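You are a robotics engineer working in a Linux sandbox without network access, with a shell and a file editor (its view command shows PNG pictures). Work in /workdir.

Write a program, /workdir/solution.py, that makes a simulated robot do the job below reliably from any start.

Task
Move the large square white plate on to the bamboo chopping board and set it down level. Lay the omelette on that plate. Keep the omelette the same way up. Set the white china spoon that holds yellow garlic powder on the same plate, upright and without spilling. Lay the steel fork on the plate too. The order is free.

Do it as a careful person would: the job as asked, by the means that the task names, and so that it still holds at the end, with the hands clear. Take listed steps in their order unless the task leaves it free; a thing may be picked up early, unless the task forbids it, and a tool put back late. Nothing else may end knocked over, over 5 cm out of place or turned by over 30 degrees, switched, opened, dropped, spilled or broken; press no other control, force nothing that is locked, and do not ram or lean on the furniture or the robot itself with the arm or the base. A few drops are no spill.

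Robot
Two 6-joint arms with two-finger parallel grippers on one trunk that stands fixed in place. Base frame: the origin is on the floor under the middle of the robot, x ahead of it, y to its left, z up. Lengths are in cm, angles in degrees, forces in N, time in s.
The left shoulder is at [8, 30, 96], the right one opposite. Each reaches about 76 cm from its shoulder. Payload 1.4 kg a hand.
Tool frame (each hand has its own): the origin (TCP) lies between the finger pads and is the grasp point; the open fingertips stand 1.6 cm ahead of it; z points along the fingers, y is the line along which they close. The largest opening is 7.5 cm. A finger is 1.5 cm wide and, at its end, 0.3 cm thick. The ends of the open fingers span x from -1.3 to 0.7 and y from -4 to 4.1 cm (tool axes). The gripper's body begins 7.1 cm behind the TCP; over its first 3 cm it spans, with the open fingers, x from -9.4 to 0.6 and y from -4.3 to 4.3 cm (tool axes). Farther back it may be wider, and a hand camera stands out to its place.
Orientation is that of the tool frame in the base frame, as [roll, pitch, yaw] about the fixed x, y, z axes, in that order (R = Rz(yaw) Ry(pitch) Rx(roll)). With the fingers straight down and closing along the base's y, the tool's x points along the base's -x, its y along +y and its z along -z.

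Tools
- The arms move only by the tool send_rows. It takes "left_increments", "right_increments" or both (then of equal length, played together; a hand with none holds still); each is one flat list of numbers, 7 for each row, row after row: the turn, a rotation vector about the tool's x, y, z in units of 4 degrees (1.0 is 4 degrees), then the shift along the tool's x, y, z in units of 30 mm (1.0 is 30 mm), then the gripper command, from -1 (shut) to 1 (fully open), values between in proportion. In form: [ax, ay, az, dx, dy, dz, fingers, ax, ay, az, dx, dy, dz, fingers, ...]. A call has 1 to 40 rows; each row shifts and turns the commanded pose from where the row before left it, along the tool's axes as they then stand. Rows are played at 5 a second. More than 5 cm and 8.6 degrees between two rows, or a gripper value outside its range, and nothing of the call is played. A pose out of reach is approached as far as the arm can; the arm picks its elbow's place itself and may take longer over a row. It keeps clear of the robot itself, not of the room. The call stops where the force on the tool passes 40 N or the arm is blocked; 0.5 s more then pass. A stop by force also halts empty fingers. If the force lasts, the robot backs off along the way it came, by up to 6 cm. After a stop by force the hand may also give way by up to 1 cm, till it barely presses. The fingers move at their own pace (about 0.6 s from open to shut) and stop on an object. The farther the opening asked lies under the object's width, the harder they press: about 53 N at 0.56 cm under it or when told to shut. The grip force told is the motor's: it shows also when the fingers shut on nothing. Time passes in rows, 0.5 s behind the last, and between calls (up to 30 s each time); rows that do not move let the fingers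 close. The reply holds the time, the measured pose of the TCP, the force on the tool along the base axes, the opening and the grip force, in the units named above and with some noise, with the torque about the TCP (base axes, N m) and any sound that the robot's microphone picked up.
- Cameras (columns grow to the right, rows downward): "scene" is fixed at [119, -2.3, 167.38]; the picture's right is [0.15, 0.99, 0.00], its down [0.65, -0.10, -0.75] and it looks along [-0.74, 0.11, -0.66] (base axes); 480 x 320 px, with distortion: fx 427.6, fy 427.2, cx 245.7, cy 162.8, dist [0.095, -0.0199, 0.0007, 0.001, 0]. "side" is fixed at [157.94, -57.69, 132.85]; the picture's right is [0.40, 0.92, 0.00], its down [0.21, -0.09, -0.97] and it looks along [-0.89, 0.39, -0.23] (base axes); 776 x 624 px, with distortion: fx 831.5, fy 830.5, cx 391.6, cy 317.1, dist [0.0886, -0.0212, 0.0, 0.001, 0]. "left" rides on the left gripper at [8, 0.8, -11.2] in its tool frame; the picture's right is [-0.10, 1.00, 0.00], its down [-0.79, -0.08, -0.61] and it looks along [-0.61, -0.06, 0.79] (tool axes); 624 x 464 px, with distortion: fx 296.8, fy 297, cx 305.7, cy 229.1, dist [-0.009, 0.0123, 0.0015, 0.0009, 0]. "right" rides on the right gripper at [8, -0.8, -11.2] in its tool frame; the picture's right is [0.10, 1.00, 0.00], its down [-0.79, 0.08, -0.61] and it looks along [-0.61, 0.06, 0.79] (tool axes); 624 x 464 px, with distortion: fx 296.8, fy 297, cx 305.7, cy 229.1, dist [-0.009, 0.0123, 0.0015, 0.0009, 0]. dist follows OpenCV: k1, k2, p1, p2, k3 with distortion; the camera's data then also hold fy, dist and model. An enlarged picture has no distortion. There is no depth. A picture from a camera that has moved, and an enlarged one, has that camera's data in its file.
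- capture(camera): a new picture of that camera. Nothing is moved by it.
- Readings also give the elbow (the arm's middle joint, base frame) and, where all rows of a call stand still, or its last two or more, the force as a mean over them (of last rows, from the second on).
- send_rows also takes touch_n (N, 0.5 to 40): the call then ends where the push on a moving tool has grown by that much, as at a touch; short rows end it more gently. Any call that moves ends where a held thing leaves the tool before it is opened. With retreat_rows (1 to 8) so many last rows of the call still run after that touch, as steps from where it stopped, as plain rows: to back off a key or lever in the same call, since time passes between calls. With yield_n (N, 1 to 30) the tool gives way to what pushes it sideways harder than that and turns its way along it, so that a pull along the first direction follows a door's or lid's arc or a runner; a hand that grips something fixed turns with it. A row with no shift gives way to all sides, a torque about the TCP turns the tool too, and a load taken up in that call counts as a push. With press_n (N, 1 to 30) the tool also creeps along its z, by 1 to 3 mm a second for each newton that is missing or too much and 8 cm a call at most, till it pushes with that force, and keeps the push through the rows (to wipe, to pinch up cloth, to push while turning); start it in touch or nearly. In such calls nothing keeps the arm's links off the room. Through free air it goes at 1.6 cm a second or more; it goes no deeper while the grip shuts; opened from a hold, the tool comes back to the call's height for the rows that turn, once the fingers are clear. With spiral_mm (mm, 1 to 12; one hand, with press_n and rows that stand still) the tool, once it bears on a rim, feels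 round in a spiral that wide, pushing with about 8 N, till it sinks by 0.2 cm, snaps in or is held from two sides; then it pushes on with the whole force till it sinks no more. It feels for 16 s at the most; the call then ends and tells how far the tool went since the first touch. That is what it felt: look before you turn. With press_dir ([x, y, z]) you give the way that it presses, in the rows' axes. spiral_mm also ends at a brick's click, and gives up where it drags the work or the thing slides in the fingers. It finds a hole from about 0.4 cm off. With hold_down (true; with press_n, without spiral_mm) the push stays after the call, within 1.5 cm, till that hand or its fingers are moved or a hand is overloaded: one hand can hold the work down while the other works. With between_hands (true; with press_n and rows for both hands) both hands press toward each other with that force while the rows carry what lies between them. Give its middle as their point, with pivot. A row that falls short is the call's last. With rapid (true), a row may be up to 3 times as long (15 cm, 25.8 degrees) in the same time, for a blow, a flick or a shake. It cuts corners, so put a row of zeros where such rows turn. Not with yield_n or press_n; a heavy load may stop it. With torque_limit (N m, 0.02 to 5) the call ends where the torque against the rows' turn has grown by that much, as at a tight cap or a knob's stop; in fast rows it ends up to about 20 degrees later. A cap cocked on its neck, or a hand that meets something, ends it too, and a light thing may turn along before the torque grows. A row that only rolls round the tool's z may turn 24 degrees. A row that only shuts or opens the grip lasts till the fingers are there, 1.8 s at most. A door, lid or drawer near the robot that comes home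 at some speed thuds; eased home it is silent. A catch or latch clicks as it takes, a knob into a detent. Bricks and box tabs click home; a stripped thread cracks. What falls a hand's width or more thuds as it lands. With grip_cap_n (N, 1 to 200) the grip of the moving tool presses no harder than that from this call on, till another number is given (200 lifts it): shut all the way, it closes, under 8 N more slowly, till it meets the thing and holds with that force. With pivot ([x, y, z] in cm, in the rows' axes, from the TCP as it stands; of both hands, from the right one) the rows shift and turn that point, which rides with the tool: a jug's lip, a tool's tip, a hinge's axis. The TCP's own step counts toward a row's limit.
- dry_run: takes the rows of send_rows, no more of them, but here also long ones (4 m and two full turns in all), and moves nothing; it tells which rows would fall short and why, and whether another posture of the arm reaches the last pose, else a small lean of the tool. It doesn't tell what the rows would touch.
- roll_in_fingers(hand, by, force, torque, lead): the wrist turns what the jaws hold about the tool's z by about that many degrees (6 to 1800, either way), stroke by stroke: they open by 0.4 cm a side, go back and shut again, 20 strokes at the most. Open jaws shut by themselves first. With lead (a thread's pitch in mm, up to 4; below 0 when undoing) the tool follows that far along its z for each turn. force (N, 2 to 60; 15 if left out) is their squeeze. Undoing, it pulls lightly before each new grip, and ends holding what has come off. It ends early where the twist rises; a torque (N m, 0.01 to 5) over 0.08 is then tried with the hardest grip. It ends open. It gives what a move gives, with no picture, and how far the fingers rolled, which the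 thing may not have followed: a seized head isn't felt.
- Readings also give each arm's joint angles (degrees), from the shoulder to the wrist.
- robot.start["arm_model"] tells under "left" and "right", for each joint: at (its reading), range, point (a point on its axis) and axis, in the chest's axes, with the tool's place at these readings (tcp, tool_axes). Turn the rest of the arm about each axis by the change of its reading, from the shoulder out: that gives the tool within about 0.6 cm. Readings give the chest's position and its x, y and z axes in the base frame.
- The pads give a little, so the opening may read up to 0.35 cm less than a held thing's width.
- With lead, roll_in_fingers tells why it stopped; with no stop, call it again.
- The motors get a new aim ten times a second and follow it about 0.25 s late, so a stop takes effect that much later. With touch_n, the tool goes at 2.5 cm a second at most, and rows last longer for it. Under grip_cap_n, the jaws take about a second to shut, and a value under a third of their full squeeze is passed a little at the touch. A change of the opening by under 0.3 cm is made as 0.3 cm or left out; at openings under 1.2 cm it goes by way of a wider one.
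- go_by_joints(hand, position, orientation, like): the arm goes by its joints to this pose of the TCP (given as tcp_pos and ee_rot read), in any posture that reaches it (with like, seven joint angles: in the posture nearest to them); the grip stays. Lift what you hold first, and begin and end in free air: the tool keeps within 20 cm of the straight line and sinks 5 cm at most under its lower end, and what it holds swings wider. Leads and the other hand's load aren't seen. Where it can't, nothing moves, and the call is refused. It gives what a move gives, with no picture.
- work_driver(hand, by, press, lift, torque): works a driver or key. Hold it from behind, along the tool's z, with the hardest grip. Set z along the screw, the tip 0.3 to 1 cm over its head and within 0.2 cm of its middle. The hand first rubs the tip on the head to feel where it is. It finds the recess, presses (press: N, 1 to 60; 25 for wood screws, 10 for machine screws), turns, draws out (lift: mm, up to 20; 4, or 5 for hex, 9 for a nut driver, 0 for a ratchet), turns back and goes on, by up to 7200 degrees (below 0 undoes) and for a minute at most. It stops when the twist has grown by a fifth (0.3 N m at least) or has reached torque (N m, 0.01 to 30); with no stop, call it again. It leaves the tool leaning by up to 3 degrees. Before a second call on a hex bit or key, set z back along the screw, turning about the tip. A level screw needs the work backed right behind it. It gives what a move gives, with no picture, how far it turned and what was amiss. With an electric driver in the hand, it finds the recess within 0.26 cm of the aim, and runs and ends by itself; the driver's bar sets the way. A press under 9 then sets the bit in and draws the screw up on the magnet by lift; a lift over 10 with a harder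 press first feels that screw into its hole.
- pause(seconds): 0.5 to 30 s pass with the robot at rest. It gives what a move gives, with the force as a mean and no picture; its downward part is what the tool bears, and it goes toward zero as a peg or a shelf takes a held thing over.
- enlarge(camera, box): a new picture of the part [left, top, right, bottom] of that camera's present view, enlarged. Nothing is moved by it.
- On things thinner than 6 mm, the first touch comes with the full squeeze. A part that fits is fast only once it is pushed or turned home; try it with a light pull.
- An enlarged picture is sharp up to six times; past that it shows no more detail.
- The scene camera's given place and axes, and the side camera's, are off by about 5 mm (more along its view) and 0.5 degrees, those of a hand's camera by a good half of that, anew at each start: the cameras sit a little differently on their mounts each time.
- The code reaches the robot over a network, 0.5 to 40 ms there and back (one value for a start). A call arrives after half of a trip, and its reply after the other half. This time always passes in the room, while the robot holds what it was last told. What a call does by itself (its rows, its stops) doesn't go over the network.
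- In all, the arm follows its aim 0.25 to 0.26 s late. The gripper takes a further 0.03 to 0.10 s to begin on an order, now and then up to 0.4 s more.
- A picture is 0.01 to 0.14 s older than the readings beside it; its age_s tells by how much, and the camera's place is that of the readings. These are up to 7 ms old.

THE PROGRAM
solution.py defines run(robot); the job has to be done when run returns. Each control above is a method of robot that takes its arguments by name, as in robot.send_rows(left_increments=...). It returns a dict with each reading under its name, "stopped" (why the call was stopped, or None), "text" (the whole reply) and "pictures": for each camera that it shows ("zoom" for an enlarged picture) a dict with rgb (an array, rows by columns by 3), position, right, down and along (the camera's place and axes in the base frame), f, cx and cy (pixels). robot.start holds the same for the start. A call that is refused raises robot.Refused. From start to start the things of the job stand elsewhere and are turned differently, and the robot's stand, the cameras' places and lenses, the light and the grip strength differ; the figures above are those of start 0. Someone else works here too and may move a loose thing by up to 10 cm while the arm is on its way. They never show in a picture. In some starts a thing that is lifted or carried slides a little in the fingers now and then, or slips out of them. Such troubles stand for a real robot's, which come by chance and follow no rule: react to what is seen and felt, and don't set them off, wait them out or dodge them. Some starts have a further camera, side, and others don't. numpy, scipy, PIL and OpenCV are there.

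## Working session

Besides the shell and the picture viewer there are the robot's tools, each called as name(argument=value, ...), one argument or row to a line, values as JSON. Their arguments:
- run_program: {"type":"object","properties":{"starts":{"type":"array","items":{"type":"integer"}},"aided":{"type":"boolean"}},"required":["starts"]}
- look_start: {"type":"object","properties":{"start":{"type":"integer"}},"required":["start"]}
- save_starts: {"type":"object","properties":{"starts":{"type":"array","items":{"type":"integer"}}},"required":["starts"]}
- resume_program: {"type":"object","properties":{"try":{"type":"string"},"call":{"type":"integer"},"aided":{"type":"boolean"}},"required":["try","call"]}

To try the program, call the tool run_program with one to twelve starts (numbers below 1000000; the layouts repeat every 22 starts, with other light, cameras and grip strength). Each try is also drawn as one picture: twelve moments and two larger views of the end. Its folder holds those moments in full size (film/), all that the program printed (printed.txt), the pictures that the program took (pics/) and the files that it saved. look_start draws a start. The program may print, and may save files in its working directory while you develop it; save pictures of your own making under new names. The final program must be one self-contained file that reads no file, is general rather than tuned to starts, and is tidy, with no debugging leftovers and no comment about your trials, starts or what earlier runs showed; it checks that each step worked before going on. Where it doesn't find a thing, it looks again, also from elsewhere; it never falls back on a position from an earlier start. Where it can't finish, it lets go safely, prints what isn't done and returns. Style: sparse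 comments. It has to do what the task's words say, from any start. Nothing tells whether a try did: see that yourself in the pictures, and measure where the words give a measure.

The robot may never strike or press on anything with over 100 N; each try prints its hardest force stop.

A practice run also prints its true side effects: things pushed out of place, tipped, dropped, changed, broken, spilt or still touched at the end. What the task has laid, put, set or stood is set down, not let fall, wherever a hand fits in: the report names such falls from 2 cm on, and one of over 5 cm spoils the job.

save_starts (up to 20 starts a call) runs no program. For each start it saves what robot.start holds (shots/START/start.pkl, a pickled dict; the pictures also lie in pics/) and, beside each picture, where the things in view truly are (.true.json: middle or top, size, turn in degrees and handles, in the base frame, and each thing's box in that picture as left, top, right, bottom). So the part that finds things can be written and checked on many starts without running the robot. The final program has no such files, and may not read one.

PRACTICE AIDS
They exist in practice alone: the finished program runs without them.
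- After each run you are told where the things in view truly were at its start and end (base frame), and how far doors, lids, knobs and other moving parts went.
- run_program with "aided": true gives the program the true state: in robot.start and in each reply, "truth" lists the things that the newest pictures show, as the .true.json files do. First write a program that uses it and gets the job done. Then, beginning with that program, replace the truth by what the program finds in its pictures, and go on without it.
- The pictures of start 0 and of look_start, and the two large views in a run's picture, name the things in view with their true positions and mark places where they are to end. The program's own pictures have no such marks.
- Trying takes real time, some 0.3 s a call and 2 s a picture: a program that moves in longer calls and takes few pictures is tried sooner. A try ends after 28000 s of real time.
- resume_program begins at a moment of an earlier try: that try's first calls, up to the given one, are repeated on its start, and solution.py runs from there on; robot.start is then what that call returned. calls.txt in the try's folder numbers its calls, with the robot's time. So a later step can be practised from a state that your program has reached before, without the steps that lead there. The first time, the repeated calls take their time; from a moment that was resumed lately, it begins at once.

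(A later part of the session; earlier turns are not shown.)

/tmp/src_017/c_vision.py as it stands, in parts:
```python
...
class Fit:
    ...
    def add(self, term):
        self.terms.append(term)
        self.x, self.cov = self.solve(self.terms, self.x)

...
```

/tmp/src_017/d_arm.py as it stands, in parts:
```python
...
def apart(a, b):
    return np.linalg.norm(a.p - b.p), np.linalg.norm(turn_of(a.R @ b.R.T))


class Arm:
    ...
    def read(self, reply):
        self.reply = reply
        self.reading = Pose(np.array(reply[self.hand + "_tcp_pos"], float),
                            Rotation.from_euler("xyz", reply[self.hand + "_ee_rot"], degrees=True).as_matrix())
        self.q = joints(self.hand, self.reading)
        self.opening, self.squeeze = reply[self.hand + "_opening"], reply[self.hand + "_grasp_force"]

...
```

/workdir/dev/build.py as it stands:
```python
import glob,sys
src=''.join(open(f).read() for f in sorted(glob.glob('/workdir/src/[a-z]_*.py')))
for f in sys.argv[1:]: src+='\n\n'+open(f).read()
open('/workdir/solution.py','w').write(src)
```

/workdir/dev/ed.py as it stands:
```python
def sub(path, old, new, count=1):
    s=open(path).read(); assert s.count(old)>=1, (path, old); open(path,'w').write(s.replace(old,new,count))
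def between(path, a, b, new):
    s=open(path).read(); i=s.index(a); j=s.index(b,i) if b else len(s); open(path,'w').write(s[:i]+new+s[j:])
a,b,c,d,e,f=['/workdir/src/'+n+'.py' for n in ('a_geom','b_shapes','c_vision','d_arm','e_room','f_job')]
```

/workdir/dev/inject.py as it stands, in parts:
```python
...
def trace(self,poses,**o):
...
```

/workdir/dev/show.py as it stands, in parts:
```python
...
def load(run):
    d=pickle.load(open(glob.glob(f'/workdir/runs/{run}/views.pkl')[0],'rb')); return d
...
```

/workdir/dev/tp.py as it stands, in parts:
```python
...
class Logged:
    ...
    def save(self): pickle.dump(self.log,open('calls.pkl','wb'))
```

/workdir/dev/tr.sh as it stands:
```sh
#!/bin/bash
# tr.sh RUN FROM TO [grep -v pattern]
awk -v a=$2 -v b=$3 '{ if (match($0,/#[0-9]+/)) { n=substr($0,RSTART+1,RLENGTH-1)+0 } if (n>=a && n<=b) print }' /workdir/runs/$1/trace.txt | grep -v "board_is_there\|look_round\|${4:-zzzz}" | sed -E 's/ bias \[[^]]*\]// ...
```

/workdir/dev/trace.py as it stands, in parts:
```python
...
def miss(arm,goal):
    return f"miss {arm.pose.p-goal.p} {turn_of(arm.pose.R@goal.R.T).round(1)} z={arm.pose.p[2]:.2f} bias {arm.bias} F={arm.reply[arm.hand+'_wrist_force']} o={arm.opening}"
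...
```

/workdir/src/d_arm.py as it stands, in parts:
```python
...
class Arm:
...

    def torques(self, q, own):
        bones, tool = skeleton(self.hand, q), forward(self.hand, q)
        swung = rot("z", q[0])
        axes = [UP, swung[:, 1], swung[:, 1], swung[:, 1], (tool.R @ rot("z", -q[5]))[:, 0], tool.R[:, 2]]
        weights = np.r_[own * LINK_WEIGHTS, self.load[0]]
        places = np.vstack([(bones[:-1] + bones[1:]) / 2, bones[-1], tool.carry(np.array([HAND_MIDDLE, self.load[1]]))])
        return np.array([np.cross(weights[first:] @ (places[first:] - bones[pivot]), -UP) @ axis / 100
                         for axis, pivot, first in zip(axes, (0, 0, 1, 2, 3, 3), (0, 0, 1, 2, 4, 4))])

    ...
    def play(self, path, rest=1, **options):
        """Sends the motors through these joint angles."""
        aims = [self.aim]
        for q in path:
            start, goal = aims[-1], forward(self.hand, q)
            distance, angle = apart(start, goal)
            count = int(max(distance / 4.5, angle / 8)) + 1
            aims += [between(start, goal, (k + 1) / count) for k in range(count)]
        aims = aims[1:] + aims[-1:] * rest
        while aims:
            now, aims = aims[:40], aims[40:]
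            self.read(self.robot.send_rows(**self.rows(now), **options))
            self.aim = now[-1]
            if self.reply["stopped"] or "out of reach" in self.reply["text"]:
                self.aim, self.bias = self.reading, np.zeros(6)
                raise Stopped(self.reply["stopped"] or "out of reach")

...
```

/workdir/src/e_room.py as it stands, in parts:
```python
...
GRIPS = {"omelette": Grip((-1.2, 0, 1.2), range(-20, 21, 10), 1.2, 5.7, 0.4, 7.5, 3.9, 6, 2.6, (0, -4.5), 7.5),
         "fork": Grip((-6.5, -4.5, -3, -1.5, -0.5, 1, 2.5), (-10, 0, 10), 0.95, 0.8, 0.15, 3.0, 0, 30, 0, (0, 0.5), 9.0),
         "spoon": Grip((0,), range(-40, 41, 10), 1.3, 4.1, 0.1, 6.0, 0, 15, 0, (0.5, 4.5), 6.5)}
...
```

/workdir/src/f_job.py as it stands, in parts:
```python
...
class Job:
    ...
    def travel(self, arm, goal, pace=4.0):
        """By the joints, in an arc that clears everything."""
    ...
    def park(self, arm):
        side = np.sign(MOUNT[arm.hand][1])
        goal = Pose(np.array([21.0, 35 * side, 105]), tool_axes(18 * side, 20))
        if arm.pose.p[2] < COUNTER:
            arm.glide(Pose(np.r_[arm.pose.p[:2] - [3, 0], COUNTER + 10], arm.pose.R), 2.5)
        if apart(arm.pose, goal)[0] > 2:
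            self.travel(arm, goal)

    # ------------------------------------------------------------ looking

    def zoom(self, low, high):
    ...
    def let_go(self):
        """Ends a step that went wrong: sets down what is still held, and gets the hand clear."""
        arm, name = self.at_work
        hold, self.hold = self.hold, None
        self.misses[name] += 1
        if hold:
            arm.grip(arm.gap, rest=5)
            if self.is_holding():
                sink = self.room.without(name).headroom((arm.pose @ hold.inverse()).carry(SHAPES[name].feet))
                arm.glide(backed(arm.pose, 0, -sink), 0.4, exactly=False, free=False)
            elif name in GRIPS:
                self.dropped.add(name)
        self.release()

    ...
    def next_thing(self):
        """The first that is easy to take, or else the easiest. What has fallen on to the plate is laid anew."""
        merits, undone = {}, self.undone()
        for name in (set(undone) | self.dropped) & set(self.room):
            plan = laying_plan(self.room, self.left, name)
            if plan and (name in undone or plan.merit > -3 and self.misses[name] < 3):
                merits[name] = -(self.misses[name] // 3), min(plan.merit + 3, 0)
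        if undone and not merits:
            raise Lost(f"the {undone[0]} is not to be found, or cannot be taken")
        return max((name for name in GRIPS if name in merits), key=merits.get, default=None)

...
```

```bash
cd /workdir && grep -n "miss\|!!\|grip\|TRUE\|^   #" runs/018_start62/trace.txt | cut -d: -f2- | awk -F'#' '{split($2,a," "); if (a[1]>=40 && a[1]<=97) print $2}' | sed -E 's/ +/ /g' | cut -c1-150; python3 - <<'EOF'
import pickle,numpy as np
L=pickle.load(open('/workdir/runs/018_start62/calls.pkl','rb'))
for i in range(46,58):
    n,k,r=L[i]
    print(i+1,n,len(k.get('left_increments',[]))//7,r.get('left_joint angles'),r.get('left_tcp_pos'),r.get('stopped'))
EOF
```

```text
41 travel miss [-0.17 -0.13 0.33] [-0.9 -0. 0.1] z=101.22 bias [-0.09 0.01 0.44 -0.56 -0.34 0.34] F=[-0.3, 5.2, -0.1] o=1.73
43 glide miss [-0.26 -0.12 0.27] [-0.5 -0.2 -0.2] z=95.16 bias [-0.04 0.31 0.32 -0.35 -0.33 0.4 ] F=[-0.3, -0.3, 1.6] o=1.73
44 settle miss [-0.2 -0.06 -0.1 ] [ 0.5 0. -0.2] z=94.79 bias [ 0.06 0.22 0.31 -0.58 -0.28 0.38] F=[-0.8, 8.4, 1.0] o=1.73
45 glide miss [-0.05 0.09 0.25] [-0.5 -0.4 0.1] z=94.17 bias [-0.03 0.56 -0.06 0.03 -0.12 0.28] F=[-1.6, 0.4, 1.3] o=1.73
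45 settle miss [-0.05 0.09 0.25] [-0.5 -0.4 0.1] z=94.17 bias [-0.03 0.56 -0.06 0.03 -0.12 0.28] F=[-1.6, 0.4, 1.3] o=1.73
47 grip (0, 200) o=0.41 f=54.1 z=93.86
48 square dinner plate [50.0, -11.9, 93.6] yaw -90.0 tilt 2
48 glide miss [ 0.15 0.1 -1.26] [ 1.4 0.5 -0.3] z=94.49 bias [-0.03 -0.5 -0.53 0.84 -0.46 0.04] F=[0.6, -1.9, -8.1] o=0.41
49 square dinner plate [50.0, -11.9, 94.7] yaw -90.0 tilt 0
49 settle miss [ 0.14 0.04 -0.19] [ 0.3 0.3 -0.2] z=95.57 bias [-0.05 -0.59 -0.54 0.68 -0.81 0. ] F=[0.6, 0.0, -7.2] o=0.41
50 square dinner plate [50.0, -6.3, 95.2] yaw -90.0 tilt 0
51 square dinner plate [50.0, -6.3, 94.0] yaw -90.0 tilt 8
51 DROP !! plate 8/26 [([50.0, -6.3, 94.0], -90.0, 8)]
51 move_plate . !! Stopped left the tool
52 square dinner plate [50.1, -6.3, 94.4] yaw -90.0 tilt 11
52 grip (1.7,) o=1.76 f=0.9 z=97.66
53 square dinner plate [50.2, -6.3, 94.5] yaw -91.0 tilt 12
54 grip (1.7,) o=1.76 f=1.0 z=98.23
55 square dinner plate [49.5, -6.3, 93.1] yaw -90.0 tilt 0
55 glide miss [0.27 0.18 2.23] [-3. -2.5 2. ] z=101.18 bias [0. 0. 0. 0. 0. 0.] F=[1.9, -4.0, -0.9] o=1.73
56 glide miss [-0.36 0.53 2.26] [-3. -2.6 1.8] z=107.19 bias [ 0.16 1.62 0.25 1.77 2.12 -0.83] F=[0.8, 0.0, -1.5] o=1.73
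58 travel miss [-1.99 -0.85 -1.24] [-7.5 -0.1 2.5] z=103.76 bias [-4. 4. -3.11 0.26 -4. -3.41] F=[1.3, 0.4, 1.5] o=1.73
65 grip (1.7,) o=1.73 f=0.1 z=103.75
67 travel miss [-2.34 -1.97 2.22] [-5.6 -5.6 1.4] z=103.11 bias [-0.82 2.65 0.87 -0.28 1.3 -0.05] F=[-0.7, 2.5, 0.6] o=1.73
69 glide miss [-0.42 -0.61 0.47] [-1.3 -1.1 0.2] z=95.36 bias [-0.28 2.32 1.9 -0.36 2.28 0.58] F=[-0.2, -3.4, -0.1] o=1.73
70 settle miss [-0.22 -0.16 -0.11] [-0.1 -0.2 -0.1] z=94.78 bias [-0.1 2.08 2. -0.33 2.52 0.79] F=[-0.7, -2.9, -0.1] o=1.73
71 glide miss [0.1 0.19 0.23] [-0.2 0.1 -0.2] z=94.15 bias [-0.18 2.66 1.44 0.1 2.16 0.44] F=[-1.3, 2.4, 0.3] o=1.73
72 settle miss [0.06 0.04 0.05] [ 0. -0.1 -0. ] z=93.97 bias [-0.16 2.72 1.31 0.4 2.1 0.19] F=[-0.8, 3.3, 0.5] o=1.73
74 grip (0, 200) o=0.41 f=53.6 z=93.84
75 square dinner plate [49.5, -6.1, 94.1] yaw -90.0 tilt 1
75 glide miss [ 0.09 0.04 -0.81] [ 0.3 0.3 -0.3] z=94.93 bias [-0.16 2.04 0.81 1.48 1.74 0.07] F=[-0.3, 0.8, -9.4] o=0.43
76 square dinner plate [49.5, -6.1, 94.9] yaw -90.0 tilt 0
76 settle miss [ 0.04 0.05 -0.07] [-0.2 0.1 -0.3] z=95.67 bias [-0.16 2.16 0.42 2.05 1.43 -0.13] F=[0.6, 0.7, -8.4] o=0.43
77 square dinner plate [48.9, 11.9, 94.7] yaw -86.0 tilt 1
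78 square dinner plate [49.4, 12.1, 94.9] yaw -87.0 tilt 1
78 settle miss [-0.14 0.01 0.02] [-0.4 -0.1 0.4] z=95.71 bias [0.74 2.26 0.46 0.56 2.94 1.8 ] F=[0.1, -1.2, -6.2] o=0.43
80 square dinner plate [49.5, 11.7, 93.2] yaw -87.0 tilt 0
80 glide miss [-0.06 -0.16 0.16] [-0.2 -0. -0.4] z=93.95 bias [0.74 2.26 0.46 0.56 2.94 1.8 ] F=[-1.4, 0.2, -1.8] o=0.43
81 square dinner plate [49.2, 11.7, 93.1] yaw -87.0 tilt 1
82 square dinner plate [49.2, 11.7, 93.0] yaw -87.0 tilt 0
82 grip (1.7,) o=1.73 f=0.9 z=94.51
83 square dinner plate [48.2, 11.5, 93.0] yaw -87.0 tilt 0
83 glide miss [-0.6 0.01 1.13] [-3. -2.3 1.7] z=96.55 bias [0. 0. 0. 0. 0. 0.] F=[0.8, -0.6, -2.8] o=1.7
84 glide miss [-0.78 0.23 1.39] [-3.5 -2.9 1.8] z=102.45 bias [ 1.17 1.56 0.19 -0.01 2.86 1.83] F=[-1.5, 0.1, -1.6] o=1.7
86 travel miss [-1.37 -0.31 -1.04] [-6.2 -2. 0.8] z=103.96 bias [-4. 4. -3. -0.13 -4. -2.45] F=[0.1, -1.2, -2.1] o=1.7
92 grip (7.5,) o=7.48 f=0.0 z=104.01
94 travel miss [ 0.59 -1.25 -0.07] [-0.8 -2.2 1.8] z=97.68 bias [-2.56 4. -4. 1.87 -3.69 0.43] F=[-4.3, -0.4, -2.4] o=7.48
97 grip (7.5,) o=7.48 f=0.1 z=97.69
47 send_rows 4 [70.6, 42.4, 0.0, 93.4, -14.5, 154.7, -59.3] [38.18, -11.17, 94.45] None
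48 send_rows 8 [70.6, 41.4, 0.0, 93.1, -12.9, 155.0, -60.4] [38.12, -11.0, 95.35] None
49 send_rows 2 [70.6, 40.2, 0.0, 92.5, -11.6, 155.1, -59.7] [38.12, -11.05, 96.43] None
50 send_rows 8 [68.2, 30.8, 0.0, 109.1, -21.6, 153.6, -62.5] [38.12, -5.49, 96.73] None
51 send_rows 4 [68.1, 30.3, 0.0, 109.3, -25.3, 155.1, -63.6] [38.24, -5.38, 97.85] None
52 send_rows 5 [68.1, 29.6, 0.0, 109.2, -25.5, 155.5, -63.6] [38.25, -5.24, 98.41] None
53 send_rows 2 [68.0, 29.3, 0.0, 109.0, -25.4, 155.5, -63.6] [38.36, -5.26, 98.78] None
54 send_rows 3 [68.0, 29.3, 0.0, 108.9, -25.4, 155.5, -63.6] [38.37, -5.26, 98.79] None
55 send_rows 8 [73.7, 24.3, 0.0, 109.2, -18.3, 162.9, -57.2] [34.01, -5.22, 101.66] None
56 send_rows 5 [74.0, 17.8, 0.0, 103.3, -5.1, 163.3, -56.5] [33.6, -4.64, 107.68] None
57 dry_run 30 None None None
58 send_rows 32 [-26.3, -32.1, 0.0, 112.6, 81.0, 80.7, -4.2] [20.09, 34.34, 104.33] None
```

```bash
cd /workdir && grep "travel\|^   #" runs/017_start69/trace.txt | sed -E 's/ +/ /g; s/F=.*//' | cut -c1-130 | sed -n 7,22p; grep "travel\|^   #" runs/018_start64/trace.txt | sed -E 's/ +/ /g; s/F=.*//' | cut -c1-130; python3 - <<'EOF'
import pickle,numpy as np
L=pickle.load(open('/workdir/runs/018_start62/calls.pkl','rb'))
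print(L[56][2]['text'])
L=pickle.load(open('/workdir/runs/017_start69/calls.pkl','rb'))
for i in (150,151,152): print(L[i][2]['text'][:330])
EOF
```

```text
#25 travel miss [-0.07 -0.12 0.05] [ 0. -0.5 -0.3] z=108.05 bias [-0.05 0.18 -0.48 0.23 -0.28 -0.12] 
#28 travel miss [0.04 0.1 0.09] [0.5 0.1 0.1] z=101.09 bias [-0.13 0.18 -0.1 -0.08 0.1 -0.19] 
#32 travel miss [ 0.12 -0.11 -0.11] [-0.1 0.1 -0.1] z=104.89 bias [ 0.12 0.07 -0.27 0.1 0.12 0.1 ] 
#44 travel miss [0.19 0.16 0.12] [-0.2 0.3 0. ] z=101.01 bias [-0.05 0.33 -0.23 -0.33 -0.26 0.3 ] 
#61 travel miss [-0.2 -0.16 0.1 ] [ 0.1 -0.1 -0.3] z=105.10 bias [ 0.21 -0.04 -0.06 0.18 0.02 0.03] 
#69 travel miss [-0.2 0.12 0.18] [0. 0.1 0. ] z=97.82 bias [ 0.17 0.21 -0.07 -0.11 -0.02 -0.11] 
#94 travel miss [ 0.17 -0.19 0.08] [ 0.1 -0.6 -0.4] z=105.08 bias [ 0.59 0.22 -0.79 0.97 -0.09 0.32] 
#105 travel miss [0.06 0.53 0.19] [0.2 0. 0.3] z=100.68 bias [ 0.21 0.24 -0.46 0.59 -0.06 0.06] 
#129 travel miss [-0.01 0.11 -0.14] [-0.1 -0.4 0.5] z=104.86 bias [-0.42 0.02 -0.38 0.65 -0.42 -0.31] 
#137 travel miss [ 0.01 -0.1 -0.03] [ 0.1 0.1 -0.5] z=97.62 bias [-0.15 0.06 -0.5 0.77 -0.37 -0.59] 
 #151 stopped in row 10 (left hand): the held thing left the tool; the commanded pose is now the measured one | left joints allow 
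#157 travel miss [ 0.03 -0.15 0.16] [ 0.1 -0.8 0.3] z=105.16 bias [ 0.32 -0.1 0.14 0.1 0.14 0.46] 
#168 travel miss [-0.17 0.28 0.13] [-0.2 0.1 -0.2] z=97.78 bias [ 0.02 0.07 0.17 0.01 -0.04 -0.13] 
#191 travel miss [-0.05 0.09 -0.1 ] [-0. -0.3 -0. ] z=104.90 bias [-0.42 -0.07 -0.73 1.31 -0.84 -0.97] 
#202 travel miss [-0.54 -0.03 0.32] [ 0. -0.2 0.1] z=105.32 bias [-0.06 0.83 -1.31 1.09 -0.82 -0.71] 
#205 travel miss [ 0.47 0.1 -0.12] [ 0.5 0.2 -0.1] z=104.88 bias [-0.08 -0.16 -0.28 0.9 -0.56 -0.82] 
#2 travel miss [ 0.04 -0.04 0.01] [ 0.2 0.3 -0.1] z=105.01 bias [ 0.26 -0.19 0.13 -0.09 0.27 0.1 ] 
#4 travel miss [-0.06 -0.08 0.16] [-0.3 -0.1 -0.2] z=105.16 bias [-0.05 0.09 0.25 -0.17 -0.22 -0.05] 
#10 travel miss [-0.1 0.15 -0.16] [-0.2 0.2 0.4] z=107.84 bias [ 0.01 0.05 -0.36 0.06 0.06 0.14] 
#13 travel miss [0.11 0.05 0.04] [-0.2 0. -0. ] z=104.04 bias [-0.2 0.06 -0.31 0.18 -0.27 0.04] 
#16 travel miss [-0.06 0.11 0.24] [ 0.1 -0.4 0.4] z=101.24 bias [-0.2 0.44 -0.23 0.12 -0.13 0.19] 
#19 travel miss [-0.08 -0.2 -0.35] [ 0.8 0.3 -0.3] z=107.65 bias [ 0.12 0.04 -0.21 0.01 0.2 0.01] 
#22 travel miss [ 0.09 -0. -0.01] [-0.2 0.2 0.5] z=100.99 bias [ 0.05 -0.19 0.08 -0.2 0.01 0.31] 
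#25 travel miss [ 0.06 0. -0.18] [ 0.5 0.1 -0.1] z=100.82 bias [ 0.11 -0.25 0.05 0.08 0.43 0.39] 
#29 travel miss [-0.14 -0.16 0.08] [ 0.1 -0.3 -0.6] z=105.08 bias [ 0.25 0.2 -0.04 -0.06 0.36 0.18] 
#41 travel miss [ 0.08 -0.01 -0.17] [ 0. 0.4 -0. ] z=103.83 bias [ 0.02 -0.05 0.19 -0.08 0.08 0.01] 
#44 travel miss [-0.15 0.1 -0.11] [-0.1 0.2 -0.2] z=103.89 bias [-0.41 0.16 0.09 -0.36 -0.63 -0.17] 
#47 travel miss [ 0.07 -0.12 -0.06] [ 0.1 -0.5 0.2] z=107.94 bias [-0.11 0.04 0.1 -0.39 -0.47 0.43] 
#50 travel miss [-0.08 -0.1 -0.1 ] [ 0.3 0.8 -0. ] z=103.90 bias [-0.06 -0.02 -0.27 0.02 -0.14 -0.16] 
#53 travel miss [ 0.04 -0.04 0.04] [0.4 0.1 0.1] z=104.04 bias [-0.03 0.18 -0.42 0.19 0.18 -0.22] 
#56 travel miss [-0.07 -0.1 0.02] [-0.3 -0.2 0.5] z=108.02 bias [ 0.04 0.26 -0.43 -0.04 0.07 0.25] 
#60 travel miss [0.12 0.09 0.25] [-0. -0.4 0.1] z=105.25 bias [-0.12 0.22 0.02 -0.14 0.06 0.06] 
#69 travel miss [ 0.05 -0.18 -0.25] [ 0. 0.1 -0.3] z=100.64 bias [-0.01 0.01 -0.25 0.22 0.09 -0.05] 
#85 travel miss [ 0.12 -0.34 0.44] [-0.8 -0.8 0.2] z=105.44 bias [ 0.28 0.07 -0.2 0.26 0.07 0.61] 
#92 travel miss [-0.22 0.31 -0.13] [-0.2 0.5 0.1] z=97.52 bias [-0.11 0.19 -0.16 -0.3 0.07 -0.13] 
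#117 travel miss [-0.06 -0.11 0. ] [ 0.2 -0.5 -0.2] z=105.00 bias [ 0.06 0.18 -0.05 0.11 0.3 0.24] 
#125 travel miss [-0.07 -0.23 -0.07] [-0.2 -0. -0.3] z=97.68 bias [ 0.09 0.41 -0.47 0.24 0.12 0.22] 
#150 travel miss [-0.04 -0.08 0.19] [ 0.4 -0.6 -0.1] z=105.19 bias [ 0.16 -0.09 -0.04 0.06 0.03 0.06] 
#158 travel miss [0.08 0.35 0.44] [-0. -0.5 0.2] z=98.19 bias [-0.08 0.03 0.51 -0.14 -0.05 -0.16] 
#181 travel miss [ 0. -0.22 0.11] [ 0.5 -0.5 -0.2] z=105.11 bias [ 0.59 0.22 -0.16 0.25 0.45 0.53] 
every row is in reach
time: 263.8
left_tcp_pos: [44.78, 39.01, 93.65]
left_ee_rot: [179.2, 25.8, -110.9]
left_wrist_force: [0.3, -0.5, -0.7]
left_ft_torque: [0.0, 0.0, 0.01]
left_opening: 0.0
left_grasp_force: 45.9
left_joint angles: [-8.8, 21.3, 0.0, 88.9, 57.0, 112.6, 57.9]
left_elbow: [17.5, 31.81, 120.6]
right_tcp_pos: [21.13, -34.94, 105.4]
righ
time: 265.4
left_tcp_pos: [44.78, 39.0, 93.66]
left_ee_rot: [179.2, 25.8, -110.9]
left_wrist_force: [-0.3, -0.4, -0.3]
left_mean force: [-0.03, 0.29, -0.05]
left_ft_torque: [-0.03, -0.01, 0.01]
left_opening: 0.0
left_grasp_force: 46.2
left_joint angles: [-8.8, 21.3, 0.0, 88.9, 57.0, 112.6, 57.9]
left_elbow: [17.5, 31.81, 120.6]

time: 266.9
left_tcp_pos: [44.79, 38.98, 93.65]
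left_ee_rot: [179.2, 25.8, -111.0]
left_wrist_force: [0.3, 0.4, -0.2]
left_mean force: [-0.53, 0.2, -0.01]
left_ft_torque: [-0.04, -0.01, 0.01]
left_opening: 1.71
left_grasp_force: 0.2
left_joint angles: [-8.8, 21.3, 0.0, 88.9, 57.0, 112.6, 57.9]
left_elbow: [17.5, 31.81, 120.6]
ri
```

```bash
cd /workdir && cat > /tmp/e2.py <<'EOF'
exec(open('/workdir/dev/ed.py').read())
sub(d, '''                self.aim, self.bias = self.reading, np.zeros(6)
                raise Stopped''', '''                self.aim_here()
                raise Stopped''')
sub(d, '''    def torques(self, q, own):''', '''    def aim_here(self):
        self.aim, self.bias = self.reading, np.zeros(6)

    def torques(self, q, own):''')
sub(f, '''        if apart(arm.pose, goal)[0] > 2:
            self.travel(arm, goal)
''', '''        if apart(arm.pose, goal)[0] > 2:
            self.travel(arm, goal)
        if np.greater(apart(arm.aim, arm.reading), (0.8, 2.0)).any():  # a stop has left the aim out of step
            arm.aim_here()
''')
sub(f, '''            elif name in GRIPS:
                self.dropped.add(name)''', '''            elif name in ("omelette", "fork"):
                self.dropped.add(name)''')
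sub(f, '''"""The first that is easy to take, or else the easiest. What has fallen on to the plate is laid anew."""''',
 '''"""The first that is easy to take, or else the easiest; also what has fallen on to the plate."""''')
EOF
python3 /tmp/e2.py && python3 - <<'EOF'
import re,glob,numpy as np
# how far reading and aim are apart at park in ordinary runs
for r in sorted(glob.glob('/workdir/runs/015*/trace.txt'))[:12]:
    b=[np.array(m.group(1).split(),float) for m in re.finditer(r'travel miss.*z=10[45]\.\d+ bias \[([^\]]*)\]',open(r).read())]
    print(r.split('/')[-2],np.abs(b).max(0))
EOF
python3 dev/build.py dev/tp.py dev/trace.py && python3 -c "import solution"
```

```text
015_start44 [0.29 0.4  0.42 0.29 0.44 0.49]
015_start46 [0.58 0.3  0.4  0.26 0.39 0.68]
015_start48 [0.55 0.34 0.49 0.3  0.4  0.28]
015_start56 [0.42 0.37 0.51 0.52 0.22 0.49]
015_start57 [0.65 0.24 0.51 0.56 0.21 0.6 ]
015_start58 [0.38 0.33 0.38 0.52 0.42 0.51]
015_start60 [0.57 0.46 0.6  0.27 0.4  0.59]
015_start61 [0.87 0.37 0.57 0.45 0.4  0.52]
015_start62 [0.42 0.42 0.63 0.39 0.31 0.38]
015_start63 [0.5  0.83 0.75 0.34 0.37 0.57]
015_start64 [0.86 0.46 0.43 0.4  0.48 0.82]
015_start65 [0.35 0.08 0.3  0.35 0.24 0.32]
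```

run_program(
  starts=[110,111,112,113,114,115,116,117,118,119,120,121],
  aided=true,
)

```text
start 110: the program ran to its end; ended at 279 s after 162 calls; force stops 0; side effects: none; picture: runs/019_start110/film.png
truly, at the start (base frame, cm): square dinner plate middle [50.0, -12.0, 93.1], turned -90.0 degrees; chopping board top [50.7, 10.5, 91.7], turned 0.0 degrees; omelette middle [46.5, 33.0, 91.0]; china garlic spoon middle [57.9, 30.4, 91.4], turned 100.0 degrees; fork middle [35.4, 42.6, 91.1], turned 83.0 degrees; bamboo chopping board middle [49.0, 13.0, 90.9], turned 0.0 degrees; kitchen scale tare button middle [39.4, -17.5, 91.9], slid to -0.0 (shut 0.0, open 0.2); kitchen scale middle [48.0, -12.0, 90.9], turned -90.0 degrees
truly, at the end (base frame, cm): square dinner plate middle [49.0, 11.7, 93.0], turned -90.0 degrees; chopping board top [50.7, 10.5, 91.7], turned 0.0 degrees; omelette middle [48.5, 7.0, 93.6]; china garlic spoon middle [53.0, 15.6, 93.9], turned 165.0 degrees; fork middle [48.7, 12.2, 94.0], turned -24.0 degrees; kitchen scale tare button middle [39.4, -17.5, 91.9], slid to -0.0 (shut 0.0, open 0.2); bamboo chopping board middle [49.0, 13.0, 90.9], turned 0.0 degrees; kitchen scale middle [48.0, -12.0, 90.9], turned -90.0 degrees
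truly, parts that move: kitchen scale tare button slides from 0 (shut) to 2 (open) mm: -0 at the start, -0 to -0 on the way, -0 at the end; top right island drawer slides from 0 (shut) to 475 (open) mm: 0 at the start, 0 to 0 on the way, 0 at the end; second right island drawer slides from 0 (shut) to 475 (open) mm: 0 at the start, 0 to 0 on the way, 0 at the end; island cupboard door turns from 0 (shut) to 108 (open) degrees: 0 at the start, 0 to 0 on the way, 0 at the end

real 666

start 111: the program ran to its end; ended at 300 s after 167 calls; force stops 0; side effects: none; picture: runs/019_start111/film.png
truly, at the start (base frame, cm): square dinner plate middle [55.0, -22.0, 93.1], turned -90.0 degrees; chopping board top [55.7, 0.5, 91.7], turned 0.0 degrees; omelette middle [51.5, 23.0, 91.0]; china garlic spoon middle [58.8, 29.0, 91.4], turned 113.0 degrees; fork middle [41.5, 28.7, 91.1], turned -78.0 degrees; kitchen scale middle [53.0, -22.0, 90.9], turned -90.0 degrees; top right island drawer middle [62.7, -28.0, 77.9], slid to 0.0 (shut 0.0, open 47.5); bamboo chopping board middle [54.0, 3.0, 90.9], turned 0.0 degrees; island cupboard door middle [42.9, 29.9, 51.0], turned to 0.0 degrees (shut 0.0, open 108.0); second right island drawer middle [62.7, -28.0, 63.5], slid to 0.0 (shut 0.0, open 47.5)
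truly, at the end (base frame, cm): square dinner plate middle [54.1, 1.7, 93.0], turned -90.0 degrees; chopping board top [55.7, 0.5, 91.7], turned 0.0 degrees; omelette middle [50.9, -2.0, 93.6]; china garlic spoon middle [57.4, 4.5, 93.9], turned 148.0 degrees; fork middle [53.9, 2.2, 94.0], turned -28.0 degrees; kitchen scale tare button middle [44.4, -27.5, 91.9], slid to -0.0 (shut 0.0, open 0.2); kitchen scale middle [53.0, -22.0, 90.9], turned -90.0 degrees
truly, parts that move: top right island drawer slides from 0 (shut) to 475 (open) mm: 0 at the start, 0 to 0 on the way, 0 at the end; island cupboard door turns from 0 (shut) to 108 (open) degrees: 0 at the start, 0 to 0 on the way, 0 at the end; second right island drawer slides from 0 (shut) to 475 (open) mm: 0 at the start, 0 to 0 on the way, 0 at the end; kitchen scale tare button slides from 0 (shut) to 2 (open) mm: -0 at the start, -0 to -0 on the way, -0 at the end

real 636

start 112: the program ran to its end; ended at 271 s after 160 calls; force stops 0; side effects: none; picture: runs/019_start112/film.png
truly, at the start (base frame, cm): square dinner plate middle [50.0, -12.0, 93.1], turned -90.0 degrees; chopping board top [50.7, 10.5, 91.7], turned 0.0 degrees; omelette middle [46.5, 33.0, 91.0]; china garlic spoon middle [54.1, 41.5, 91.4], turned 93.0 degrees; fork middle [38.3, 38.6, 91.1], turned -132.0 degrees; bamboo chopping board middle [49.0, 13.0, 90.9], turned 0.0 degrees; kitchen scale tare button middle [39.4, -17.5, 91.9], slid to -0.0 (shut 0.0, open 0.2); kitchen scale middle [48.0, -12.0, 90.9], turned -90.0 degrees
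truly, at the end (base frame, cm): square dinner plate middle [49.2, 11.7, 93.0], turned -89.0 degrees; chopping board top [50.7, 10.5, 91.7], turned 0.0 degrees; omelette middle [46.8, 8.0, 93.6]; china garlic spoon middle [50.7, 15.9, 93.9], turned -18.0 degrees; fork middle [49.6, 12.6, 94.1], turned 157.0 degrees; kitchen scale tare button middle [39.4, -17.5, 91.9], slid to -0.0 (shut 0.0, open 0.2); kitchen scale middle [48.0, -12.0, 90.9], turned -90.0 degrees; bamboo chopping board middle [49.0, 13.0, 90.9], turned 0.0 degrees
truly, parts that move: kitchen scale tare button slides from 0 (shut) to 2 (open) mm: -0 at the start, -0 to -0 on the way, -0 at the end; top right island drawer slides from 0 (shut) to 475 (open) mm: 0 at the start, 0 to 0 on the way, 0 at the end; second right island drawer slides from 0 (shut) to 475 (open) mm: 0 at the start, 0 to 0 on the way, 0 at the end; island cupboard door turns from 0 (shut) to 108 (open) degrees: 0 at the start, 0 to 0 on the way, 0 at the end

real 602

start 113: the program ran to its end; ended at 270 s after 160 calls; force stops 0; side effects: none; picture: runs/019_start113/film.png
truly, at the start (base frame, cm): square dinner plate middle [55.0, -7.0, 93.1], turned -90.0 degrees; chopping board top [55.7, 15.5, 91.7], turned 0.0 degrees; omelette middle [51.5, 38.0, 91.0]; china garlic spoon middle [62.0, 39.9, 91.4], turned -90.0 degrees; fork middle [43.0, 42.0, 91.1], turned -90.0 degrees; kitchen scale tare button middle [44.4, -12.5, 91.9], slid to -0.0 (shut 0.0, open 0.2); bamboo chopping board middle [54.0, 18.0, 90.9], turned 0.0 degrees; kitchen scale middle [53.0, -7.0, 90.9], turned -90.0 degrees; top right island drawer middle [62.7, -13.0, 77.9], slid to 0.0 (shut 0.0, open 47.5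); island cupboard door middle [42.9, 44.9, 51.0], turned to 0.0 degrees (shut 0.0, open 108.0); second right island drawer middle [62.7, -13.0, 63.5], slid to 0.0 (shut 0.0, open 47.5)
truly, at the end (base frame, cm): square dinner plate middle [54.4, 16.3, 93.0], turned -89.0 degrees; chopping board top [55.7, 15.5, 91.7], turned 0.0 degrees; omelette middle [52.2, 12.1, 93.6]; china garlic spoon middle [54.2, 19.9, 93.9], turned 15.0 degrees; fork middle [55.2, 16.6, 94.0], turned 165.0 degrees; kitchen scale tare button middle [44.4, -12.5, 91.9], slid to -0.0 (shut 0.0, open 0.2); bamboo chopping board middle [54.0, 18.0, 90.9], turned 0.0 degrees; kitchen scale middle [53.0, -7.0, 90.9], turned -90.0 degrees
truly, parts that move: kitchen scale tare button slides from 0 (shut) to 2 (open) mm: -0 at the start, -0 to -0 on the way, -0 at the end; top right island drawer slides from 0 (shut) to 475 (open) mm: 0 at the start, 0 to 0 on the way, 0 at the end; island cupboard door turns from 0 (shut) to 108 (open) degrees: 0 at the start, 0 to 0 on the way, 0 at the end; second right island drawer slides from 0 (shut) to 475 (open) mm: 0 at the start, 0 to 0 on the way, 0 at the end

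real 619

start 114: the program ran to its end; ended at 276 s after 163 calls; force stops 0; side effects: none; picture: runs/019_start114/film.png
truly, at the start (base frame, cm): square dinner plate middle [55.0, -7.0, 93.1], turned -90.0 degrees; chopping board top [55.7, 15.5, 91.7], turned 0.0 degrees; omelette middle [51.5, 38.0, 91.0]; china garlic spoon middle [61.9, 47.1, 91.4], turned 97.0 degrees; fork middle [46.0, 55.9, 91.1], turned -74.0 degrees; kitchen scale tare button middle [44.4, -12.5, 91.9], slid to -0.0 (shut 0.0, open 0.2); bamboo chopping board middle [54.0, 18.0, 90.9], turned 0.0 degrees; kitchen scale middle [53.0, -7.0, 90.9], turned -90.0 degrees; top right island drawer middle [62.7, -13.0, 77.9], slid to 0.0 (shut 0.0, open 47.5); island cupboard door middle [42.9, 44.9, 51.0], turned to 0.0 degrees (shut 0.0, open 108.0); second right island drawer middle [62.7, -13.0, 63.5], slid to 0.0 (shut 0.0, open 47.5)
truly, at the end (base frame, cm): square dinner plate middle [54.2, 16.5, 93.0], turned -91.0 degrees; chopping board top [55.7, 15.5, 91.7], turned 0.0 degrees; omelette middle [52.1, 12.4, 93.6]; china garlic spoon middle [54.1, 21.0, 93.9], turned -15.0 degrees; fork middle [54.3, 16.9, 94.1], turned 165.0 degrees; kitchen scale tare button middle [44.4, -12.5, 91.9], slid to -0.0 (shut 0.0, open 0.2); bamboo chopping board middle [54.0, 18.0, 90.9], turned 0.0 degrees
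truly, parts that move: kitchen scale tare button slides from 0 (shut) to 2 (open) mm: -0 at the start, -0 to -0 on the way, -0 at the end; top right island drawer slides from 0 (shut) to 475 (open) mm: 0 at the start, 0 to 0 on the way, 0 at the end; island cupboard door turns from 0 (shut) to 108 (open) degrees: 0 at the start, 0 to 0 on the way, 0 at the end; second right island drawer slides from 0 (shut) to 475 (open) mm: 0 at the start, 0 to 0 on the way, 0 at the end

real 644

start 115: the program ran to its end; ended at 381 s after 211 calls; force stops 0; side effects: none; picture: runs/019_start115/film.png
truly, at the start (base frame, cm): square dinner plate middle [50.0, -12.0, 93.1], turned -90.0 degrees; chopping board top [50.7, 10.5, 91.7], turned 0.0 degrees; omelette middle [46.5, 33.0, 91.0]; china garlic spoon middle [48.3, 41.4, 91.4], turned 47.0 degrees; fork middle [35.0, 41.0, 91.1], turned -90.0 degrees; bamboo chopping board middle [49.0, 13.0, 90.9], turned 0.0 degrees; kitchen scale tare button middle [39.4, -17.5, 91.9], slid to -0.0 (shut 0.0, open 0.2); kitchen scale middle [48.0, -12.0, 90.9], turned -90.0 degrees
truly, at the end (base frame, cm): square dinner plate middle [49.7, 11.8, 93.0], turned -90.0 degrees; chopping board top [50.7, 10.5, 91.7], turned 0.0 degrees; omelette middle [47.2, 8.2, 93.5]; china garlic spoon middle [50.1, 16.7, 93.9], turned -23.0 degrees; fork middle [50.2, 12.1, 94.1], turned 156.0 degrees; kitchen scale tare button middle [39.4, -17.5, 91.9], slid to -0.0 (shut 0.0, open 0.2); bamboo chopping board middle [49.0, 13.0, 90.9], turned 0.0 degrees; kitchen scale middle [48.0, -12.0, 90.9], turned -90.0 degrees
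truly, parts that move: kitchen scale tare button slides from 0 (shut) to 2 (open) mm: -0 at the start, -0 to -0 on the way, -0 at the end; top right island drawer slides from 0 (shut) to 475 (open) mm: 0 at the start, 0 to 0 on the way, 0 at the end; second right island drawer slides from 0 (shut) to 475 (open) mm: 0 at the start, 0 to 0 on the way, 0 at the end; island cupboard door turns from 0 (shut) to 108 (open) degrees: 0 at the start, 0 to 0 on the way, 0 at the end
Lost the fork has been moved
   #132 stopped in row 15 (left hand): the held thing left the tool; the commanded pose is now the measured on
#132 lay . fork !! Stopped stopped in row 15 (left hand): the held thing left the tool; the commanded pose is 
real 941

start 116: the program ran to its end; ended at 266 s after 158 calls; force stops 0; side effects: none; picture: runs/019_start116/film.png
truly, at the start (base frame, cm): square dinner plate middle [50.0, -12.0, 93.1], turned -90.0 degrees; chopping board top [50.7, 10.5, 91.7], turned 0.0 degrees; omelette middle [46.5, 33.0, 91.0]; china garlic spoon middle [55.1, 38.8, 91.4], turned -90.0 degrees; fork middle [43.9, 44.9, 91.1], turned 70.0 degrees; bamboo chopping board middle [49.0, 13.0, 90.9], turned 0.0 degrees; kitchen scale tare button middle [39.4, -17.5, 91.9], slid to -0.0 (shut 0.0, open 0.2); kitchen scale middle [48.0, -12.0, 90.9], turned -90.0 degrees
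truly, at the end (base frame, cm): square dinner plate middle [49.3, 11.7, 93.0], turned -89.0 degrees; chopping board top [50.7, 10.5, 91.7], turned 0.0 degrees; omelette middle [46.4, 8.3, 93.5]; china garlic spoon middle [51.8, 15.7, 93.9], turned 159.0 degrees; fork middle [49.4, 12.2, 94.1], turned -22.0 degrees; kitchen scale tare button middle [39.4, -17.5, 91.9], slid to -0.0 (shut 0.0, open 0.2); kitchen scale middle [48.0, -12.0, 90.9], turned -90.0 degrees; bamboo chopping board middle [49.0, 13.0, 90.9], turned 0.0 degrees
truly, parts that move: kitchen scale tare button slides from 0 (shut) to 2 (open) mm: -0 at the start, -0 to -0 on the way, -0 at the end; top right island drawer slides from 0 (shut) to 475 (open) mm: 0 at the start, 0 to 0 on the way, 0 at the end; second right island drawer slides from 0 (shut) to 475 (open) mm: 0 at the start, 0 to 0 on the way, 0 at the end

real 636

start 117: the program ran to its end; ended at 274 s after 159 calls; force stops 0; side effects: none; picture: runs/019_start117/film.png
truly, at the start (base frame, cm): square dinner plate middle [50.0, -12.0, 93.1], turned -90.0 degrees; chopping board top [50.7, 10.5, 91.7], turned 0.0 degrees; omelette middle [46.5, 33.0, 91.0]; china garlic spoon middle [52.1, 29.6, 91.4], turned -136.0 degrees; fork middle [41.3, 41.4, 91.1], turned 177.0 degrees; bamboo chopping board middle [49.0, 13.0, 90.9], turned 0.0 degrees; kitchen scale tare button middle [39.4, -17.5, 91.9], slid to -0.0 (shut 0.0, open 0.2); kitchen scale middle [48.0, -12.0, 90.9], turned -90.0 degrees
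truly, at the end (base frame, cm): square dinner plate middle [49.3, 11.6, 93.0], turned -90.0 degrees; chopping board top [50.7, 10.5, 91.7], turned 0.0 degrees; omelette middle [48.3, 6.7, 93.6]; china garlic spoon middle [52.4, 14.9, 93.9], turned 154.0 degrees; fork middle [49.6, 11.9, 94.1], turned 157.0 degrees; kitchen scale tare button middle [39.4, -17.5, 91.9], slid to -0.0 (shut 0.0, open 0.2); kitchen scale middle [48.0, -12.0, 90.9], turned -90.0 degrees; bamboo chopping board middle [49.0, 13.0, 90.9], turned 0.0 degrees
truly, parts that move: kitchen scale tare button slides from 0 (shut) to 2 (open) mm: -0 at the start, -0 to -0 on the way, -0 at the end; top right island drawer slides from 0 (shut) to 475 (open) mm: 0 at the start, 0 to 0 on the way, 0 at the end; second right island drawer slides from 0 (shut) to 475 (open) mm: 0 at the start, 0 to 0 on the way, 0 at the end; island cupboard door turns from 0 (shut) to 108 (open) degrees: 0 at the start, 0 to 0 on the way, 0 at the end

real 727

start 118: the program ran to its end; ended at 261 s after 159 calls; force stops 0; side effects: none; picture: runs/019_start118/film.png
truly, at the start (base frame, cm): square dinner plate middle [50.0, -12.0, 93.1], turned -90.0 degrees; chopping board top [50.7, 10.5, 91.7], turned 0.0 degrees; omelette middle [46.5, 33.0, 91.0]; china garlic spoon middle [55.4, 36.6, 91.4], turned -45.0 degrees; fork middle [36.4, 38.3, 91.1], turned -98.0 degrees; bamboo chopping board middle [49.0, 13.0, 90.9], turned 0.0 degrees; kitchen scale tare button middle [39.4, -17.5, 91.9], slid to -0.0 (shut 0.0, open 0.2); kitchen scale middle [48.0, -12.0, 90.9], turned -90.0 degrees
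truly, at the end (base frame, cm): square dinner plate middle [49.4, 11.8, 93.0], turned -91.0 degrees; chopping board top [50.7, 10.5, 91.7], turned 0.0 degrees; omelette middle [48.3, 7.2, 93.6]; china garlic spoon middle [49.7, 16.5, 93.9], turned -25.0 degrees; fork middle [50.1, 11.9, 94.0], turned 157.0 degrees; kitchen scale tare button middle [39.4, -17.5, 91.9], slid to -0.0 (shut 0.0, open 0.2); kitchen scale middle [48.0, -12.0, 90.9], turned -90.0 degrees; bamboo chopping board middle [49.0, 13.0, 90.9], turned 0.0 degrees
truly, parts that move: kitchen scale tare button slides from 0 (shut) to 2 (open) mm: -0 at the start, -0 to -0 on the way, -0 at the end; top right island drawer slides from 0 (shut) to 475 (open) mm: 0 at the start, 0 to 0 on the way, 0 at the end; second right island drawer slides from 0 (shut) to 475 (open) mm: 0 at the start, 0 to 0 on the way, 0 at the end; island cupboard door turns from 0 (shut) to 108 (open) degrees: 0 at the start, 0 to 0 on the way, 0 at the end

real 657

start 119: the program ran to its end; ended at 1428 s after 868 calls; force stops 0; side effects: none; picture: runs/019_start119/film.png
truly, at the start (base frame, cm): square dinner plate middle [50.0, -12.0, 93.1], turned -90.0 degrees; chopping board top [50.7, 10.5, 91.7], turned 0.0 degrees; omelette middle [46.5, 33.0, 91.0]; china garlic spoon middle [56.4, 43.0, 91.4], turned 178.0 degrees; fork middle [42.7, 47.6, 91.1], turned -74.0 degrees; bamboo chopping board middle [49.0, 13.0, 90.9], turned 0.0 degrees; kitchen scale tare button middle [39.4, -17.5, 91.9], slid to -0.0 (shut 0.0, open 0.2); kitchen scale middle [48.0, -12.0, 90.9], turned -90.0 degrees
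truly, at the end (base frame, cm): square dinner plate middle [50.0, -12.0, 93.1], turned -90.0 degrees; chopping board top [50.7, 10.5, 91.7], turned 0.0 degrees; omelette middle [46.5, 33.0, 91.0]; china garlic spoon middle [56.4, 43.0, 91.4], turned 178.0 degrees; fork middle [42.7, 47.6, 91.1], turned -74.0 degrees; kitchen scale tare button middle [39.4, -17.5, 91.9], slid to -0.0 (shut 0.0, open 0.2); kitchen scale middle [48.0, -12.0, 90.9], turned -90.0 degrees; bamboo chopping board middle [49.0, 13.0, 90.9], turned 0.0 degrees
truly, parts that move: kitchen scale tare button slides from 0 (shut) to 2 (open) mm: -0 at the start, -0 to -0 on the way, -0 at the end; top right island drawer slides from 0 (shut) to 475 (open) mm: 0 at the start, 0 to 0 on the way, 0 at the end
 . left !! Lost the left hand's camera does not find the board
#866 calibrate . left !! Lost the left hand's camera does not find the board
Not done: the plate is not on the board; the omelette is not on the plate; the fork is not on the plate; the g
real 2076

start 120: the program ran to its end; ended at 280 s after 161 calls; force stops 0; side effects: none; picture: runs/019_start120/film.png
truly, at the start (base frame, cm): square dinner plate middle [50.0, -12.0, 93.1], turned -90.0 degrees; chopping board top [50.7, 10.5, 91.7], turned 0.0 degrees; omelette middle [46.5, 33.0, 91.0]; china garlic spoon middle [55.0, 39.7, 91.4], turned 38.0 degrees; fork middle [37.5, 43.9, 91.1], turned 83.0 degrees; bamboo chopping board middle [49.0, 13.0, 90.9], turned 0.0 degrees; kitchen scale tare button middle [39.4, -17.5, 91.9], slid to -0.0 (shut 0.0, open 0.2); kitchen scale middle [48.0, -12.0, 90.9], turned -90.0 degrees
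truly, at the end (base frame, cm): square dinner plate middle [49.0, 11.8, 93.0], turned -88.0 degrees; chopping board top [50.7, 10.5, 91.7], turned 0.0 degrees; omelette middle [47.8, 7.6, 93.6]; china garlic spoon middle [49.1, 16.8, 93.9], turned -26.0 degrees; fork middle [49.0, 12.4, 94.1], turned -22.0 degrees; kitchen scale tare button middle [39.4, -17.5, 91.9], slid to -0.0 (shut 0.0, open 0.2); bamboo chopping board middle [49.0, 13.0, 90.9], turned 0.0 degrees; kitchen scale middle [48.0, -12.0, 90.9], turned -90.0 degrees
truly, parts that move: kitchen scale tare button slides from 0 (shut) to 2 (open) mm: -0 at the start, -0 to -0 on the way, -0 at the end; top right island drawer slides from 0 (shut) to 475 (open) mm: 0 at the start, 0 to 0 on the way, 0 at the end; second right island drawer slides from 0 (shut) to 475 (open) mm: 0 at the start, 0 to 0 on the way, 0 at the end; island cupboard door turns from 0 (shut) to 108 (open) degrees: 0 at the start, 0 to 0 on the way, 0 at the end

real 693

start 121: the program ran to its end; ended at 262 s after 161 calls; force stops 0; side effects: none; picture: runs/019_start121/film.png
truly, at the start (base frame, cm): square dinner plate middle [50.0, -12.0, 93.1], turned -90.0 degrees; chopping board top [50.7, 10.5, 91.7], turned 0.0 degrees; omelette middle [46.5, 33.0, 91.0]; china garlic spoon middle [54.3, 29.4, 91.4], turned -143.0 degrees; fork middle [39.8, 44.7, 91.1], turned 51.0 degrees; bamboo chopping board middle [49.0, 13.0, 90.9], turned 0.0 degrees; kitchen scale tare button middle [39.4, -17.5, 91.9], slid to -0.0 (shut 0.0, open 0.2); kitchen scale middle [48.0, -12.0, 90.9], turned -90.0 degrees
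truly, at the end (base frame, cm): square dinner plate middle [49.2, 11.5, 93.0], turned -90.0 degrees; chopping board top [50.7, 10.5, 91.7], turned 0.0 degrees; omelette middle [46.5, 7.8, 93.6]; china garlic spoon middle [52.3, 15.1, 93.9], turned 156.0 degrees; fork middle [49.2, 12.1, 94.1], turned -23.0 degrees; kitchen scale tare button middle [39.4, -17.5, 91.9], slid to -0.0 (shut 0.0, open 0.2); kitchen scale middle [48.0, -12.0, 90.9], turned -90.0 degrees; bamboo chopping board middle [49.0, 13.0, 90.9], turned 0.0 degrees
truly, parts that move: kitchen scale tare button slides from 0 (shut) to 2 (open) mm: -0 at the start, -0 to -0 on the way, -0 at the end; top right island drawer slides from 0 (shut) to 475 (open) mm: 0 at the start, 0 to 0 on the way, 0 at the end; second right island drawer slides from 0 (shut) to 475 (open) mm: 0 at the start, 0 to 0 on the way, 0 at the end; island cupboard door turns from 0 (shut) to 108 (open) degrees: 0 at the start, 0 to 0 on the way, 0 at the end

real 592
```

```bash
cd /workdir && W=150 dev/tr.sh 019_start119 0 52 | grep -v travel | head -30; ls runs/019_start119/pics | head -50 | grep png | tr '\n' ' '; python3 -c "
from PIL import Image
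import glob
fs=sorted(glob.glob('runs/019_start119/pics/*.png'))
fs=[f for f in fs if 'right' not in f][:12]
W=Image.new('RGB',(480*4,357*3))
for i,f in enumerate(fs):
    im=Image.open(f).convert('RGB'); im.thumbnail((480,357)); W.paste(im,(480*(i%4),357*(i//4)))
W.save('viz/a.png')"
```

```text
#5 find board 1v (49.20 13.84 90.00 y0) score 0.26 off [0.2 0.84 0. ] 0
#5 find plate 1v (50.60 -11.25 91.80 y0) score 0.34 off [0.6 0.75 0. ] 0
#7 find plate 1v (51.20 -10.85 91.80 y0) score 0.44 off [1.2 1.15 0. ] 0
#7 survey .
#8 grip (7.5,) o=7.51 f=0.1 z=105.04
#50 calibrate . left !! Lost the left hand's camera does not find the board
000_left.png 000_right.png 000_scene.png 000_side.png 005_zoom.png 006_zoom.png 008_zoom.png 012_left.png 017_left.png 020_left.png 024_left.png 027_left.png 031_left.png 034_left.png 038_left.png 041_left.png 045_left.png 048_left.png 052_left.png 055_left.png 059_left.png 063_zoom.png 064_zoom.png 065_zoom.png 070_left.png 
```

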